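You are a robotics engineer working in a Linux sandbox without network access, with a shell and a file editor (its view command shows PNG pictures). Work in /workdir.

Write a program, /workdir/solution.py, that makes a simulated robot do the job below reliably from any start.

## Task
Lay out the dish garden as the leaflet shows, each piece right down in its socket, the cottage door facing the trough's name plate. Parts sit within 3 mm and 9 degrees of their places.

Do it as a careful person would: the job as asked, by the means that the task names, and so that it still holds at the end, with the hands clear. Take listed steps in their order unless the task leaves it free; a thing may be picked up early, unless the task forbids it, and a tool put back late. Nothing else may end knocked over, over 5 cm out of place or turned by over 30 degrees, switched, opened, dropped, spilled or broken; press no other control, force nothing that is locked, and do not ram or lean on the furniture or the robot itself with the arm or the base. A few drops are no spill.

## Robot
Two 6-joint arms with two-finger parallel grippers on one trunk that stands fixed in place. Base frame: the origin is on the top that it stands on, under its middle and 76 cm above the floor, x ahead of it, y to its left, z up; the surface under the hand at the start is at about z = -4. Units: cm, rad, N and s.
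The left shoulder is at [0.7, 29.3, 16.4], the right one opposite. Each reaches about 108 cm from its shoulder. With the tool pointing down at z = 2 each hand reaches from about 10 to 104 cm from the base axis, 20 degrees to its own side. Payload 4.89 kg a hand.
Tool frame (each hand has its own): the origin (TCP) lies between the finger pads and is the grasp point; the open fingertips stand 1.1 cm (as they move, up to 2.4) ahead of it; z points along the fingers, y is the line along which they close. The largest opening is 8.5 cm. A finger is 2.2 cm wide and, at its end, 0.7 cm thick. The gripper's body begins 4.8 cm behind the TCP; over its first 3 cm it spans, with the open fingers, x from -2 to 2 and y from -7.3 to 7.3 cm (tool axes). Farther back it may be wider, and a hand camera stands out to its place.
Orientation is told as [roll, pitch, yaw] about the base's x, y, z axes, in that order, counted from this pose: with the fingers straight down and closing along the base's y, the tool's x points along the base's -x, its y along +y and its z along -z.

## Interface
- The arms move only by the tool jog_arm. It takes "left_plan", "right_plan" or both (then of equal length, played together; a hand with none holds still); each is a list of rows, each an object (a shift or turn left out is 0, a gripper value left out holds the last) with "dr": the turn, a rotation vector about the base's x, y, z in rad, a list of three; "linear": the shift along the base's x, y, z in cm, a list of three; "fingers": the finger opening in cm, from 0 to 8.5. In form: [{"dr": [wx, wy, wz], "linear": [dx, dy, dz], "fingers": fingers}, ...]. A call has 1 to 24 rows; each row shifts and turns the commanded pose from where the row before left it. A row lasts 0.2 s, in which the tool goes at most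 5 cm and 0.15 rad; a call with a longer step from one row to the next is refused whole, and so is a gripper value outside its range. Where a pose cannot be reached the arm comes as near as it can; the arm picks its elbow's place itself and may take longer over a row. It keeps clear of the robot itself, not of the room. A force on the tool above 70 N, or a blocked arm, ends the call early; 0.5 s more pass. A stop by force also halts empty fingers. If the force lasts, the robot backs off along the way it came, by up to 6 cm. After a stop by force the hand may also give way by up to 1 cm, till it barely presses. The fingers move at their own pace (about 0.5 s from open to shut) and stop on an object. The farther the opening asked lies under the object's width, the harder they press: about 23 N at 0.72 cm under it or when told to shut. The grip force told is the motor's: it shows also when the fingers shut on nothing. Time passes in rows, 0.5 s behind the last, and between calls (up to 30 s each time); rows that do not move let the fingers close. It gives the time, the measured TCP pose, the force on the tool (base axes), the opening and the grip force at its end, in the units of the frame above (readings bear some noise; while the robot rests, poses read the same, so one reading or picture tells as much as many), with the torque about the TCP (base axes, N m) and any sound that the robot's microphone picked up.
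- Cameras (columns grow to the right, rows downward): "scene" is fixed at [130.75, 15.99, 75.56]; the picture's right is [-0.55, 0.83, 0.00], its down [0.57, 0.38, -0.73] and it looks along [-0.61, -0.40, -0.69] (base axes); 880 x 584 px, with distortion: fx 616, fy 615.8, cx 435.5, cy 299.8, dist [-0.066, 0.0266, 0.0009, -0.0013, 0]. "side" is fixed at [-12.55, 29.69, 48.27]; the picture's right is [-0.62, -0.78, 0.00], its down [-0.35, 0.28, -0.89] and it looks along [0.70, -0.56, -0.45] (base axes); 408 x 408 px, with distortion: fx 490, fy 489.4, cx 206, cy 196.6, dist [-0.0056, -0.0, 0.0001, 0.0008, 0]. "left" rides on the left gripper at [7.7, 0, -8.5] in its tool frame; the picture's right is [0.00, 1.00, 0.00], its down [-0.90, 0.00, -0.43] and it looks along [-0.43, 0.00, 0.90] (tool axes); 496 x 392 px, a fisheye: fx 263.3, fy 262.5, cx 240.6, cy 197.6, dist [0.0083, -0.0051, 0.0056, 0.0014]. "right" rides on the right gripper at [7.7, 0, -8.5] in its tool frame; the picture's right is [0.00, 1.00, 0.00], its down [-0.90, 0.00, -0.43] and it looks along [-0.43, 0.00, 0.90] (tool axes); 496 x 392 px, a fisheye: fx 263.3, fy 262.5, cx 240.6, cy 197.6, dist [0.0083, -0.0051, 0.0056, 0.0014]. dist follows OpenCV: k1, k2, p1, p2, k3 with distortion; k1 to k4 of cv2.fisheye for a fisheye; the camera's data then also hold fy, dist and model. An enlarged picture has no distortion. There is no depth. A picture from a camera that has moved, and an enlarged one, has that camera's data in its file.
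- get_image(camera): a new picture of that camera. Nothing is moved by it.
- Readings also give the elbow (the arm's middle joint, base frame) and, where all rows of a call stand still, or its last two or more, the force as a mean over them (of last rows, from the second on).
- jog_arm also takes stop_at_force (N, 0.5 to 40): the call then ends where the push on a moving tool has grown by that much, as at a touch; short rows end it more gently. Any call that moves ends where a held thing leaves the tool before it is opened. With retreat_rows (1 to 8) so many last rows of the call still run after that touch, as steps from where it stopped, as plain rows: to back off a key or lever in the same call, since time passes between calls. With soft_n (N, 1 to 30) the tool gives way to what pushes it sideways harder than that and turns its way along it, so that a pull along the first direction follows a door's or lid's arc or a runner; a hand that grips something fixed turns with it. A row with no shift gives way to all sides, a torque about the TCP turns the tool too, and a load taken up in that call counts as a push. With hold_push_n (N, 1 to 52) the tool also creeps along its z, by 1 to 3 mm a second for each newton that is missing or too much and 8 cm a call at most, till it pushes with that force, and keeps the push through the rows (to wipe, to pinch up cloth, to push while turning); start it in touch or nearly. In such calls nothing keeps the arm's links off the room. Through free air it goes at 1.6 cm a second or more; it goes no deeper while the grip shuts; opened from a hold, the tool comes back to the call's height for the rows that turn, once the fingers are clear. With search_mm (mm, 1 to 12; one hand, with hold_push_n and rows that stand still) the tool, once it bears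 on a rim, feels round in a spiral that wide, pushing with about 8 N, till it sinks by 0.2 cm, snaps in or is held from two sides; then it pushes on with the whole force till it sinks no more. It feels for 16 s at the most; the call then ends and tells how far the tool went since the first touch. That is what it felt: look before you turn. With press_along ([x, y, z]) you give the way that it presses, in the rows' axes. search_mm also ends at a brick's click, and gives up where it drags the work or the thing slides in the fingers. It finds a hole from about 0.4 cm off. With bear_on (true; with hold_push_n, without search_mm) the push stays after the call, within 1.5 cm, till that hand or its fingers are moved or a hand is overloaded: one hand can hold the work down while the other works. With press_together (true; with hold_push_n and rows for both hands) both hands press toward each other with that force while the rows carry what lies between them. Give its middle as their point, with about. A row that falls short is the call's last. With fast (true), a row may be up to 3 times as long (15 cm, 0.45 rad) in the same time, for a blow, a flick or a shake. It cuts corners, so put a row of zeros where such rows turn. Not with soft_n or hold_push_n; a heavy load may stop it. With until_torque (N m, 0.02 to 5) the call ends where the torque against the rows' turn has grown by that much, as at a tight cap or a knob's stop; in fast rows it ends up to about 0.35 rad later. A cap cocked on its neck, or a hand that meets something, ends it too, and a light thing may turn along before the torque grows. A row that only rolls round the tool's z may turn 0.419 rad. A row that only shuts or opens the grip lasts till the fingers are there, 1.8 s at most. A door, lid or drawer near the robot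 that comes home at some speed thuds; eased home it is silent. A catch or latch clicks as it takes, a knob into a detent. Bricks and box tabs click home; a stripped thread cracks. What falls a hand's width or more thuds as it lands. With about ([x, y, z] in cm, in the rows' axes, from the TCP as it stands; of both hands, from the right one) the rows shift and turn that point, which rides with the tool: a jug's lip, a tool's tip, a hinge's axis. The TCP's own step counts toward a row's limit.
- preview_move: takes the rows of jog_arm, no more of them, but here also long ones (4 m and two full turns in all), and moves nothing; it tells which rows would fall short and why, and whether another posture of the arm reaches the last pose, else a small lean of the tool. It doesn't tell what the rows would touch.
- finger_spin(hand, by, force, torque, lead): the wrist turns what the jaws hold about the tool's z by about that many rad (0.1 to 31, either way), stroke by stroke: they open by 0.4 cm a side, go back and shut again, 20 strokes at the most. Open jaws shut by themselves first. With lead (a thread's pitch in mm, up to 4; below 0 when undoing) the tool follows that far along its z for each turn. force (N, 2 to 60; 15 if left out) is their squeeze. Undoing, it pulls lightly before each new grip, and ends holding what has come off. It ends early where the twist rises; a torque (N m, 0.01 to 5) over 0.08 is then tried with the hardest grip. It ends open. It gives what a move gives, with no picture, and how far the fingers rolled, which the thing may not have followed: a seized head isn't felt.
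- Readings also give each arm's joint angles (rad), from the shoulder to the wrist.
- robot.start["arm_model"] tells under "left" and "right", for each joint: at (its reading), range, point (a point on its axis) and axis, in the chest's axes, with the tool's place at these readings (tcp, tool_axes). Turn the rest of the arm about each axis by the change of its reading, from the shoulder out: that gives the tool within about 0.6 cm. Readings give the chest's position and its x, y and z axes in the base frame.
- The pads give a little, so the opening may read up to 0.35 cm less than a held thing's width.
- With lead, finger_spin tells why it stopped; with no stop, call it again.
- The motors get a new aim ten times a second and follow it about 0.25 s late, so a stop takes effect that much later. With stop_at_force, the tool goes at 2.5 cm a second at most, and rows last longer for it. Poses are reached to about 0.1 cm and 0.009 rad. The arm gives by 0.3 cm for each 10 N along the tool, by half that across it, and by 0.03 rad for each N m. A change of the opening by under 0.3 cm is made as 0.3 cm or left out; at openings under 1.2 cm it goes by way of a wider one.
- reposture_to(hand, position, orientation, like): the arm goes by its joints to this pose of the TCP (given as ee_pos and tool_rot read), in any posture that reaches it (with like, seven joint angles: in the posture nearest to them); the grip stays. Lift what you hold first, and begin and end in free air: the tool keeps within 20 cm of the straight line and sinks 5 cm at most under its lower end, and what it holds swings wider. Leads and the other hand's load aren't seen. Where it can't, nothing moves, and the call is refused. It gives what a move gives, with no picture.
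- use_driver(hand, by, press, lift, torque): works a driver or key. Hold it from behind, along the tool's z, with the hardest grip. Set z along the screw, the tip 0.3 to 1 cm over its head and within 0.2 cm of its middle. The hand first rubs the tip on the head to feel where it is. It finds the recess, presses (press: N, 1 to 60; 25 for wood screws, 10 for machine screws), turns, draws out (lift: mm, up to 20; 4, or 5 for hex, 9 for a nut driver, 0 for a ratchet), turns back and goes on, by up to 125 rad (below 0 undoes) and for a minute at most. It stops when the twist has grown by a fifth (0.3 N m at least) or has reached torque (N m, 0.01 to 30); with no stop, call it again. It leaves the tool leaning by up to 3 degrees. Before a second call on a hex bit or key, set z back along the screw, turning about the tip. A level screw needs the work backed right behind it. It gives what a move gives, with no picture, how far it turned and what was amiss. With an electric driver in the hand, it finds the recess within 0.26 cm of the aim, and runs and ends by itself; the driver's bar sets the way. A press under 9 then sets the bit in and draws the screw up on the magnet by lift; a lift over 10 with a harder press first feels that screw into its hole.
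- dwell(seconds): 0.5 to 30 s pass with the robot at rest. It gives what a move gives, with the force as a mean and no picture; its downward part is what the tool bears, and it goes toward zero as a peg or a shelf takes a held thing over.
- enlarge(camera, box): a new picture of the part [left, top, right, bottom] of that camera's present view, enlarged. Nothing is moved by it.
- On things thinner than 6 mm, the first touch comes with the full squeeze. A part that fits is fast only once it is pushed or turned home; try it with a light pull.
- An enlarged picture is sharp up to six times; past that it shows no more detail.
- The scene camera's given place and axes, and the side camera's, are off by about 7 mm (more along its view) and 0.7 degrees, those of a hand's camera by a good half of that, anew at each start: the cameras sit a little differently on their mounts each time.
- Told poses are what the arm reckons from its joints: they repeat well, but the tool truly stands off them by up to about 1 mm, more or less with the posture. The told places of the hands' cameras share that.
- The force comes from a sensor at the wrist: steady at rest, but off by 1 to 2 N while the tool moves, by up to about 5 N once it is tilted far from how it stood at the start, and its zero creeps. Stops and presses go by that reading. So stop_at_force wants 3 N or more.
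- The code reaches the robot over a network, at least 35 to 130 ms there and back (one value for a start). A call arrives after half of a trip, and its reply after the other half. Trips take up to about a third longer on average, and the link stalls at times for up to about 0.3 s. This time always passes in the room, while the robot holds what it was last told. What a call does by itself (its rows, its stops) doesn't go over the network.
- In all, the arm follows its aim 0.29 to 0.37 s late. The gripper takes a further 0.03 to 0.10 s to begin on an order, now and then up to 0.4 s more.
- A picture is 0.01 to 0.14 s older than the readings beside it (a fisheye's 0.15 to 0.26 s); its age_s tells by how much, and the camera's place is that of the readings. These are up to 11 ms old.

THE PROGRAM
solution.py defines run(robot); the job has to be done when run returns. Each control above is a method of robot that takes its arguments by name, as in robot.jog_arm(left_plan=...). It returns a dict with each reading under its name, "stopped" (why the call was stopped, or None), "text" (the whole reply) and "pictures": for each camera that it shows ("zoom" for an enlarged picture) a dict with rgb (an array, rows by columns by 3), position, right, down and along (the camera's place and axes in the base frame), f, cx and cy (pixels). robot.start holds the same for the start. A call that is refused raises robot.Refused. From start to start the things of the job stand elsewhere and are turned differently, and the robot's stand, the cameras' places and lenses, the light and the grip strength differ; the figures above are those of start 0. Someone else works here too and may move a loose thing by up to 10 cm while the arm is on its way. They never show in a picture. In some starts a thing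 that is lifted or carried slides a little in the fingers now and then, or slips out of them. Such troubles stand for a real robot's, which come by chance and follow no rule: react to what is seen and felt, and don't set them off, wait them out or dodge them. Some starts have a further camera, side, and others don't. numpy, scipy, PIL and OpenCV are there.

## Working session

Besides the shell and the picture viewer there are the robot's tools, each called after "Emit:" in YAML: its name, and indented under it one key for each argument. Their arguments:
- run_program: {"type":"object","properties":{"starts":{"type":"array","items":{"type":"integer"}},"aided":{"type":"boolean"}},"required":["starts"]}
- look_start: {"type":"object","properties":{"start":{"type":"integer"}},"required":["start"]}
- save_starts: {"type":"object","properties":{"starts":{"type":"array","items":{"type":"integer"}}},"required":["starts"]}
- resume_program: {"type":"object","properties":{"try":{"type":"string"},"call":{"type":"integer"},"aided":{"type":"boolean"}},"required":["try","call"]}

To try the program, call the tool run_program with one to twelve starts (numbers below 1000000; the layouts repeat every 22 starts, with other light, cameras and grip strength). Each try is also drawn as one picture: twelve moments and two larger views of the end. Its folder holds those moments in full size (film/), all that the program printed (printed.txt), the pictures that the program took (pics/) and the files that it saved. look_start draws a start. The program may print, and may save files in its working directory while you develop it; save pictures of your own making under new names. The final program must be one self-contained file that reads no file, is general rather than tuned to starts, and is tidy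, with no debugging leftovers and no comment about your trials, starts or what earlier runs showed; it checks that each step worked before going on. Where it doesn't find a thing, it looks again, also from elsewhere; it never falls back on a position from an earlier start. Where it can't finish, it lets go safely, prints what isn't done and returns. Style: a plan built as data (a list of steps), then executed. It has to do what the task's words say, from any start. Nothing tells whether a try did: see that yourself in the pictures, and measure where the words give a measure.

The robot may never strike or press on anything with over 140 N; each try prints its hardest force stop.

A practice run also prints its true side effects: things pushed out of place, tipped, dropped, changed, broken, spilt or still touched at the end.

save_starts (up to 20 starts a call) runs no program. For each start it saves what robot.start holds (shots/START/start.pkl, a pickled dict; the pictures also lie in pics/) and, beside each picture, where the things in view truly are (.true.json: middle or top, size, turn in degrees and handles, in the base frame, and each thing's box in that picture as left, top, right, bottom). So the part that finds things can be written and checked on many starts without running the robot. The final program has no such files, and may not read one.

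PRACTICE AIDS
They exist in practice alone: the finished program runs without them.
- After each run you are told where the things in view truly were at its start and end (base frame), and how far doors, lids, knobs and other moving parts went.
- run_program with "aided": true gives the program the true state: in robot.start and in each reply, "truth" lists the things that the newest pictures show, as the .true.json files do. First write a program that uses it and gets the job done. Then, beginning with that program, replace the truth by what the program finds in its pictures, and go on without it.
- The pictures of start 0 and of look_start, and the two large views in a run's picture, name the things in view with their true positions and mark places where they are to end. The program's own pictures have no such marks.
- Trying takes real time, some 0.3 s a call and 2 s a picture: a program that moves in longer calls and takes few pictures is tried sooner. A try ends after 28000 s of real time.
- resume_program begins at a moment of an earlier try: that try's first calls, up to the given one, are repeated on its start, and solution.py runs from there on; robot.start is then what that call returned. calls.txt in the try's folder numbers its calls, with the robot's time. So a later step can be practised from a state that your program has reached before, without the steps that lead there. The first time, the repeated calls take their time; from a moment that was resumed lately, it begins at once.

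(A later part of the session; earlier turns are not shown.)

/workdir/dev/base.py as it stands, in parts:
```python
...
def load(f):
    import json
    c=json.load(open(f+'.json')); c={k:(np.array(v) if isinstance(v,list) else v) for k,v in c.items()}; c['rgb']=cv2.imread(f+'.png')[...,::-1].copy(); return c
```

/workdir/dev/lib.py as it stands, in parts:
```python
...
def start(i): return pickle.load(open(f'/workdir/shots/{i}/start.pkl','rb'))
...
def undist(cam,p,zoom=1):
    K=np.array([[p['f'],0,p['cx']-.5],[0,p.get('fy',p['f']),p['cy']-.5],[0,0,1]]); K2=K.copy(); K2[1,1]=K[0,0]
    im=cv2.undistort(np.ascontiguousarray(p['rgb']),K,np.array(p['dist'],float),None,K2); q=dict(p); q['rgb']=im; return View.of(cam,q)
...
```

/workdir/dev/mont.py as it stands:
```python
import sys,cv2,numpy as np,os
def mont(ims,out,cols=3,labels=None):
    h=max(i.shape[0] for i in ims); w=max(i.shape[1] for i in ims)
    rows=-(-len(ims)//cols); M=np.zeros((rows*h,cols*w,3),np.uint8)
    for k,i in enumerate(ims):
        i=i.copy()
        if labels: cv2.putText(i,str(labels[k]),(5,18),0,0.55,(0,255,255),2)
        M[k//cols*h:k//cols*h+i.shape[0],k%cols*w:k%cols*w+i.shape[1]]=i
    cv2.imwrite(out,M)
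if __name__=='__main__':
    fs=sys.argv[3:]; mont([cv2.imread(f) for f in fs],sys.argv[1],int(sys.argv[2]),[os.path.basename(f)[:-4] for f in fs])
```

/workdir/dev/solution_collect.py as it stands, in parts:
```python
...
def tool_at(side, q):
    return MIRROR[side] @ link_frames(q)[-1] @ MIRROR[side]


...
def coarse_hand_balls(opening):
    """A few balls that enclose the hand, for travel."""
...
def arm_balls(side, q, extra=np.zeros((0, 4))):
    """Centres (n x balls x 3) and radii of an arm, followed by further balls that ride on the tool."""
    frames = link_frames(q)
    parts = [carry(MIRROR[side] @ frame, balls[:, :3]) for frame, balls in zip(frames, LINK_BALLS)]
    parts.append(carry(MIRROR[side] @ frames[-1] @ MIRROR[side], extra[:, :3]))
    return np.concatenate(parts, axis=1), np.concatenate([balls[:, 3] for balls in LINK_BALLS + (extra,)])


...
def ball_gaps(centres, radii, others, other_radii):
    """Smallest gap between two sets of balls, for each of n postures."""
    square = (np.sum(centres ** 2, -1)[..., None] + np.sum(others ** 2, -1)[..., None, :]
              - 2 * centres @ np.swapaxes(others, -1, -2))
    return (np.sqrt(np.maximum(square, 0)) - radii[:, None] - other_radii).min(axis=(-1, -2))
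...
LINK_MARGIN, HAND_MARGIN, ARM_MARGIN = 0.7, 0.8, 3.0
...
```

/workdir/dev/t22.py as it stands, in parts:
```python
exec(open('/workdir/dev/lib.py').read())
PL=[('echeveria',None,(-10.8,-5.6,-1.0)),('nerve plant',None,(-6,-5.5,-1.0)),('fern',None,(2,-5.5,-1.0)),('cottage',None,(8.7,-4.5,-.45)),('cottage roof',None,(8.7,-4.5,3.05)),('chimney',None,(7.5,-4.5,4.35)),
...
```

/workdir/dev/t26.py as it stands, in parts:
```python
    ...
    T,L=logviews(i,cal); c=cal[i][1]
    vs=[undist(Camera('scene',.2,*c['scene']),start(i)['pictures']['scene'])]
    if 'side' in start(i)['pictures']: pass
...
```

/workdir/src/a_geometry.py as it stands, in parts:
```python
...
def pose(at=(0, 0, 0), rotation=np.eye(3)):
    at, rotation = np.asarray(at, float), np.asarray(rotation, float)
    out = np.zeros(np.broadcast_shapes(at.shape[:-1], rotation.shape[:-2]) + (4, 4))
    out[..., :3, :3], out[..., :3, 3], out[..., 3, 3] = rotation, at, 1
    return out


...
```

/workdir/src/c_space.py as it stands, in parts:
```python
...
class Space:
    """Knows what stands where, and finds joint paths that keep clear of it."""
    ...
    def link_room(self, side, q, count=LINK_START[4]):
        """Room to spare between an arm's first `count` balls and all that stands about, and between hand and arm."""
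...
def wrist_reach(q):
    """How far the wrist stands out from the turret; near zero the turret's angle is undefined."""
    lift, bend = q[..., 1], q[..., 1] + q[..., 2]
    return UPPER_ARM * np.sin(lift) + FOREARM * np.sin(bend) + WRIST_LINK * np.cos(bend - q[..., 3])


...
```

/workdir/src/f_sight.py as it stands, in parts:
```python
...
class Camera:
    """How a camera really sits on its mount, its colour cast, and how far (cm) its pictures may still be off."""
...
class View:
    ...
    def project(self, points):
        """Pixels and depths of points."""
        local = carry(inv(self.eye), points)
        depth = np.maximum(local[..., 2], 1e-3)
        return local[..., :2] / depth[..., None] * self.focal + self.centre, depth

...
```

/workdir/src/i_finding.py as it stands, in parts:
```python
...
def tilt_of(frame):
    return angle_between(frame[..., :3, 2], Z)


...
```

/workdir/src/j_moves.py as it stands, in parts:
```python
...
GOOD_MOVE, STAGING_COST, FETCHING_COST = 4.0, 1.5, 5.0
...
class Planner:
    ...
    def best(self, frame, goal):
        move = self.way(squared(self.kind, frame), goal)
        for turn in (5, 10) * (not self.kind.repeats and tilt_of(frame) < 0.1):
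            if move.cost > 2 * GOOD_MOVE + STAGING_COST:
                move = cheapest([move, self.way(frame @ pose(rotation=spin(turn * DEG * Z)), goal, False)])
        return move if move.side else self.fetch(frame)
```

```bash
cd /workdir; python - <<'EOF'
p='/workdir/src/j_moves.py'; s=open(p).read()
s=s.replace('''        for turn in (5, 10) * (not self.kind.repeats and tilt_of(frame) < 0.1):
            if move.cost > 2 * GOOD_MOVE + STAGING_COST:''','''        for turn in (5, 10):
            if move.cost > 2 * GOOD_MOVE + STAGING_COST and not self.kind.repeats and tilt_of(frame) < 0.1:''')
open(p,'w').write(s)
EOF
rm -f dev/moves_*; (python dev/t22.py 0 1 2 3 4 5 6 7 8 9 10 > dev/o1.txt &  python dev/t22.py 11 12 13 14 15 16 17 18 19 20 21 > dev/o2.txt; wait); grep -h -E "layout|NONE|STAGED|room -" dev/o1.txt dev/o2.txt
```

```text
layout 0
  fern              at [ 23. -21.  -3.] tilt  85 right w2.4 cost 11.1 tilts 50/50 STAGED fetch [-13.  26.  -3.] 85 room 0.6 2.5s
  fern              at [-15.  24.  -3.] tilt  85 left  w2.4 cost 4.5 tilts 25/60 STAGED stage [-14.  25.  -4.] 0 room 4.8 0.5s
  red toadstool     at [-57.  -5.  -2.] tilt 163 right w2.5 cost 7.0 tilts 59/20 STAGED stage [-14.  25.  -3.] 90 room 3.2 1.8s
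  firebox           at [ 14. -19.  -3.] tilt  90 right w2.32 cost 10.1 tilts 30/30 STAGED fetch [-15.  25.  -3.] 90 room 2.1 3.2s
layout 1
  beehive           at [30.  7. -2.] tilt   0 right w2.6 cost 4.3 tilts 30/30 STAGED stage [-14.  25.  -4.] 0 room 2.8 0.4s
layout 2
  beehive           at [ 26. -17.  -2.] tilt   0 right w2.6 cost 5.4 tilts 40/40 STAGED stage [-14.  25.  -4.] 0 room -0.0 0.3s
layout 3
  nerve plant       at [26. 20. -3.] tilt  87 left  w2.4 cost 8.3 tilts 33/30 STAGED stage [-14.  25.  -3.] 90 room 3.8 1.4s
  nerve plant       at [-12.  25.  -3.] tilt  90 left  w2.4 cost 5.0 tilts 40/50 STAGED stage [-14.  25.  -4.] 0 room 5.1 0.4s
  beehive           at [21. -0. -1.] tilt   0 right w2.6 cost 4.0 tilts 10/10 STAGED stage [-14.  25.  -4.] 0 room 5.1 0.5s
layout 4
  nerve plant       at [ 31. -10.  -3.] tilt  85 right w2.4 cost 10.2 tilts 38/30 STAGED stage [-14.  25.  -3.] 90 room 4.0 2.3s
  nerve plant       at [-14.  23.  -3.] tilt  90 left  w2.4 cost 4.9 tilts 40/50 STAGED stage [-14.  25.  -4.] 0 room 5.1 0.5s
  chimney           at [-19. -11.  -1.] tilt   0 left  w1.4 cost 3.8 tilts 20/20 STAGED stage [-14.  25.  -4.] 0 room 5.1 0.5s
layout 5
  cottage roof      at [-22. -12.  -1.] tilt   0 right w4.4 cost 3.3 tilts 10/10  room -0.4 0.2s
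  beehive           at [ 16. -14.  -1.] tilt   0 right w2.6 cost 4.1 tilts 10/10 STAGED stage [-14.  25.  -4.] 0 room 1.2 0.6s
  lantern post      at [-37.  21.  -3.] tilt 107 left  w2.4 cost 4.3 tilts 7/10 STAGED stage [-14.  25.  -3.] 90 room 5.1 1.9s
layout 6
  nerve plant       at [ 12. -20.  -2.] tilt   0 right w2.4 cost 6.3 tilts 20/20 STAGED stage [-14.  25.  -4.] 0 room -0.3 0.7s
   NONE firebox [ 29.5  -14.83  -2.8 ] 0
layout 7
  cottage roof      at [-38. -18.  -2.] tilt   9 left  w3.306 cost 10.6 tilts 30/30 STAGED fetch [-14.  25.  -4.] 9 room 0.2 4.0s
  beehive           at [21. 14. -1.] tilt   0 right w2.6 cost 4.0 tilts 20/20 STAGED stage [-14.  25.  -4.] 0 room 5.1 0.4s
layout 8
  beehive           at [ 13. -21.  -3.] tilt 106 right w2.6 cost 10.0 tilts 30/30 STAGED fetch [-15.  27.  -2.] 106 room 0.4 2.4s
  beehive           at [-14.  25.  -3.] tilt 106 left  w2.6 cost 5.5 tilts 46/60 STAGED stage [-14.  25.  -4.] 0 room 5.1 0.4s
layout 9
  beehive           at [24. 15. -1.] tilt   0 right w2.6 cost 4.5 tilts 40/40 STAGED stage [-12.  25.  -4.] 0 room 0.9 0.5s
  firebox           at [ 17. -15.  -2.] tilt   0 right w2.3 cost 1.8 tilts 20/20  room -0.0 1.5s
layout 10
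  nerve plant       at [31. -2. -3.] tilt  87 right w2.4 cost 6.9 tilts 31/60 STAGED stage [-14.  25.  -4.] 0 room 1.1 0.4s
  beehive           at [20. 13. -1.] tilt   0 right w2.6 cost 4.2 tilts 20/20 STAGED stage [-14.  25.  -4.] 0 room 5.1 0.4s
layout 11
  nerve plant       at [ 23. -20.  -3.] tilt  87 right w2.4 cost 10.7 tilts 40/40 STAGED fetch [-13.  26.  -3.] 87 room -0.0 2.6s
  nerve plant       at [-15.  24.  -3.] tilt  87 left  w2.4 cost 4.8 tilts 37/50 STAGED stage [-14.  25.  -4.] 0 room 5.1 0.6s
   NONE fern [29.26  6.49 -2.65] 86
  cottage roof      at [-24.   3.  -1.] tilt   0 right w5.4 cost 3.1 tilts 30/30  room -0.3 0.3s
layout 12
  chimney           at [-19.  -6.  -1.] tilt   0 left  w1.4 cost 3.7 tilts 20/20 STAGED stage [-14.  25.  -4.] 0 room 5.1 0.4s
  beehive           at [18.  8. -1.] tilt   0 right w2.6 cost 3.8 tilts 10/10 STAGED stage [-14.  25.  -4.] 0 room 5.1 0.5s
layout 13
  beehive           at [31.  2. -2.] tilt   0 right w2.6 cost 4.3 tilts 30/30 STAGED stage [-14.  25.  -4.] 0 room 2.7 0.4s
layout 14
  fern              at [ 16. -21.  -1.] tilt   0 right w2.4 cost 2.3 tilts 30/30  room -0.2 0.2s
  cottage           at [-40. -20.  -2.] tilt  90 left  w4.6 cost 4.3 tilts 20/20 STAGED stage [-14.  25.  -2.] 90 room 3.0 1.9s
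  cottage roof      at [-21.  -7.  -1.] tilt   0 right w4.4 cost 3.2 tilts 10/10  room -0.3 0.2s
  beehive           at [ 7. 23. -3.] tilt 106 left  w2.6 cost 7.1 tilts 4/20 STAGED stage [-14.  25.  -3.] 90 room 5.1 1.2s
  beehive           at [-14.  23.  -3.] tilt  90 left  w2.6 cost 4.9 tilts 30/60 STAGED stage [-14.  25.  -4.] 0 room 5.1 0.4s
layout 15
  nerve plant       at [ 22. -20.  -3.] tilt  87 right w2.4 cost 10.2 tilts 30/30 STAGED fetch [-15.  26.  -3.] 87 room 0.3 2.3s
  nerve plant       at [-13.  24.  -3.] tilt  87 left  w2.4 cost 4.7 tilts 37/50 STAGED stage [-14.  25.  -4.] 0 room 5.1 0.4s
  beehive           at [26.  0. -1.] tilt   0 right w2.6 cost 4.2 tilts 20/20 STAGED stage [-14.  25.  -4.] 0 room 5.1 0.4s
  firebox           at [ 16. -18.  -2.] tilt  35 right w2.3 cost 1.5 tilts 18/50  room -0.0 1.4s
layout 16
  cottage roof      at [-22.  -6.  -1.] tilt   0 left  w5.4 cost 3.8 tilts 10/10 STAGED stage [-14.  25.  -4.] 0 room 5.1 0.5s
  beehive           at [27. 14. -2.] tilt   0 right w2.6 cost 4.3 tilts 30/30 STAGED stage [-14.  25.  -4.] 0 room 2.8 0.4s
layout 17
  well              at [-46. -22.  -3.] tilt  90 left  w3.0 cost 4.3 tilts 40/40 STAGED stage [-14.  25.  -3.] 90 room 2.3 1.5s
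layout 18
  beehive           at [ 28. -20.  -2.] tilt   0 right w2.6 cost 6.8 tilts 40/40 STAGED stage [-14.  25.  -4.] 0 room -0.6 0.4s
  lantern post      at [-57.  14.  -3.] tilt 107 left  w2.4 cost 5.2 tilts 47/60 STAGED stage [-14.  25.  -4.] 0 room 4.7 0.7s
layout 19
   NONE fern [ 25.6  -19.93  -1.3 ] 0
  lantern post      at [-43.  20.  -3.] tilt 107 left  w2.4 cost 5.2 tilts 47/60 STAGED stage [-14.  25.  -4.] 0 room 4.8 0.7s
   NONE firebox [28.8  -9.12 -2.8 ] 0
layout 20
  nerve plant       at [ 8. 22. -3.] tilt  86 right w2.4 cost 5.0 tilts 36/50 STAGED stage [-14.  25.  -4.] 0 room 5.1 0.5s
  beehive           at [-4. 23. -3.] tilt 106 right w2.6 cost 7.1 tilts 4/20 STAGED stage [-14.  25.  -3.] 90 room 5.1 1.3s
  beehive           at [-14.  23.  -3.] tilt  90 left  w2.6 cost 5.1 tilts 30/60 STAGED stage [-14.  25.  -4.] 0 room 4.9 0.4s
layout 21
  echeveria         at [-50. -21.  -3.] tilt  88 left  w2.4 cost 8.4 tilts 32/30 STAGED stage [-14.  25.  -3.] 90 room 1.4 1.5s
  echeveria         at [-14.  28.  -3.] tilt  90 left  w2.4 cost 4.7 tilts 40/50 STAGED stage [-14.  25.  -4.] 0 room 4.5 0.5s
  beehive           at [21. -3. -1.] tilt   0 right w2.6 cost 4.4 tilts 20/20 STAGED stage [-14.  25.  -4.] 0 room 0.4 0.4s
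  lantern post      at [-57.  -5.  -3.] tilt 107 left  w2.4 cost 5.2 tilts 47/60 STAGED stage [-14.  25.  -4.] 0 room 3.1 0.7s
```

```bash
cd /workdir; cat > dev/t23.py <<'EOF'
exec(open('/workdir/dev/t22.py').read().split("if __name__")[0])
M=[]
for f in glob.glob('/workdir/dev/moves_*.pkl'): M+=pickle.load(open(f,'rb'))
LM=[(i,n,q) for i,n,(c,s,q) in M if s=='left']; print(len(M),len(LM))
sps=[Space(pose(O+[a,b,0])) for a,b in((0,0),(-5,0),(-5,-5))]
r=np.random.default_rng(1); Q=r.uniform([-1.0,-.9,.3,-.9,.6,0],[1.6,1.7,2.75,4.5,2.6,0],(40000,6))
Q=Q[wrist_reach(Q)>12]
own=np.min([sp.link_room('right',Q,None) for sp in sps],0); Q=Q[own>1.5]; own=own[own>1.5]; print(len(Q))
sp=sps[0]; allq=np.concatenate([q for _,_,q in LM]); sp.riding['left']=coarse_hand_balls(4.5);sp.riding['right']=coarse_hand_balls(4.5)
Q=Q[:2500]
A=arm_balls('left',allq,sp.riding['left'])
sub=np.r_[0:len(A[1]):2]
R=np.array([(ball_gaps(A[0][:,sub],A[1][sub],*[v[...,::2,:] if v.ndim==3 else v[::2] for v in arm_balls('right',q,sp.riding['right'])])-ARM_MARGIN).reshape(-1,4).min(1) for q in Q])
pickle.dump((Q,R,own),open('dev/rests.pkl','wb'))
ok=R>1.5
for k in np.argsort(-ok.sum(1))[:14]: print(Q[k],tool_at('right',Q[k])[0,:3,3],ok[k].sum(),round(own[k],1),round(R[k].min(),1))
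print('front of gate only')
f=np.flatnonzero(Q[:,1]>0.02)
for k in f[np.argsort(-ok[f].sum(1))[:14]]: print(Q[k],tool_at('right',Q[k])[0,:3,3],ok[k].sum(),round(own[k],1),round(R[k].min(),1))
EOF
time python dev/t23.py
```

```text
394 223
2230
[0.98 0.31 0.93 3.3  1.63 0.  ] [32.94 19.79 90.03] 222 4.0 -1.0
[0.93 0.52 0.68 1.57 2.36 0.  ] [52.95 14.19 54.85] 222 5.1 -1.0
[0.76 0.36 1.05 4.41 1.04 0.  ] [22.26  8.99 84.3 ] 222 2.3 -1.0
[1.04 0.5  0.43 3.7  1.84 0.  ] [ 26.24   5.74 102.27] 222 5.1 -1.0
[0.86 0.36 0.46 1.6  0.89 0.  ] [26.05 24.94 76.89] 222 3.6 -1.0
[0.86 0.3  0.94 3.5  0.78 0.  ] [19.51 20.99 88.07] 222 3.6 -1.0
[0.73 0.44 0.48 3.98 0.78 0.  ] [16.04  7.85 96.44] 222 1.6 -1.0
[0.84 0.36 0.94 3.94 1.42 0.  ] [30.19 10.62 92.53] 222 3.8 -1.0
[ 0.93  0.44  0.48 -0.01  1.64  0.  ] [18.06 -6.18 56.22] 222 2.7 -1.0
[0.99 0.39 0.4  1.34 1.31 0.  ] [24.91 22.72 68.82] 222 5.1 -1.0
[1.03 0.17 1.25 4.16 1.73 0.  ] [21.65  2.07 90.15] 222 1.7 -1.0
[0.84 0.14 1.38 4.06 2.09 0.  ] [37.42 -4.76 83.38] 222 1.6 -1.0
[0.76 0.46 0.41 2.58 1.63 0.  ] [49.47 15.38 93.35] 222 2.1 -1.0
[0.88 0.4  0.37 1.22 1.26 0.  ] [29.93 19.64 67.5 ] 222 4.4 -1.0
front of gate only
[0.79 0.4  0.49 1.74 1.03 0.  ] [36.05 25.49 74.03] 222 2.8 -1.0
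[1.04 0.5  0.43 3.7  1.84 0.  ] [ 26.24   5.74 102.27] 222 5.1 -1.0
[0.76 0.36 1.05 4.41 1.04 0.  ] [22.26  8.99 84.3 ] 222 2.3 -1.0
[0.97 0.32 0.35 0.81 0.87 0.  ] [10.16 15.65 70.7 ] 222 2.4 -1.0
[1.13 0.41 0.64 2.45 0.73 0.  ] [ 6.73 33.44 81.89] 222 5.1 -1.0
[1.08 0.31 0.61 2.75 1.24 0.  ] [17.54 23.96 96.44] 222 3.9 -1.0
[0.82 0.25 1.05 2.89 1.1  0.  ] [35.47 25.63 78.4 ] 222 2.4 -1.0
[1.01 0.58 0.55 3.45 1.54 0.  ] [30.78 24.35 92.72] 222 5.1 -1.0
[0.98 0.52 0.51 2.82 0.95 0.  ] [23.16 33.17 87.24] 222 5.1 -1.0
[0.88 0.32 0.7  2.17 1.16 0.  ] [33.48 27.43 77.53] 222 3.6 -1.0
[0.87 0.38 0.74 1.49 2.57 0.  ] [53.44  3.1  64.5 ] 222 4.2 -1.0
[1.15 0.25 0.61 1.02 2.07 0.  ] [26.42  7.29 63.81] 222 2.1 -1.0
[1.05 0.28 0.44 1.16 2.39 0.  ] [36.42  2.44 75.97] 222 2.0 -1.0
[0.83 0.28 0.81 3.76 1.11 0.  ] [20.21  9.24 99.36] 222 2.5 -1.0
real	0m16.314s
user	0m15.531s
sys	0m0.767s
```

```bash
cd /workdir; cat > dev/t27.py <<'EOF'
exec(open('/workdir/dev/lib.py').read())
ims=[]
for i in (0,3,8,13):
    v=undist(Camera('scene',.2),start(i)['pictures']['scene']); im=cv2.resize(v.rgb[...,::-1],None,fx=2,fy=2,interpolation=cv2.INTER_CUBIC)
    for x in(-20,-10,0,10,19):
        cv2.polylines(im,[np.int32(2*v.project(np.array([[x,-50,0],[x,50,0.]]))[0])],False,(0,255,0),1); cv2.putText(im,f'x{x}',tuple(np.int32(2*v.project(np.array([x,-52,0.]))[0])),0,.5,(0,255,255),1)
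    for y in range(-40,41,20):
        cv2.polylines(im,[np.int32(2*v.project(np.array([[-20,y,0],[19,y,0.]]))[0])],False,(0,255,0),1); cv2.putText(im,f'y{y}',tuple(np.int32(2*v.project(np.array([22,y,0.]))[0])),0,.5,(0,255,255),1)
    ims.append(im[:560,900:1760])
cv2.imwrite('v/a.png',np.vstack([np.hstack(ims[:2]),np.hstack(ims[2:])]))
EOF
python dev/t27.py
```

```text
(no output)
```

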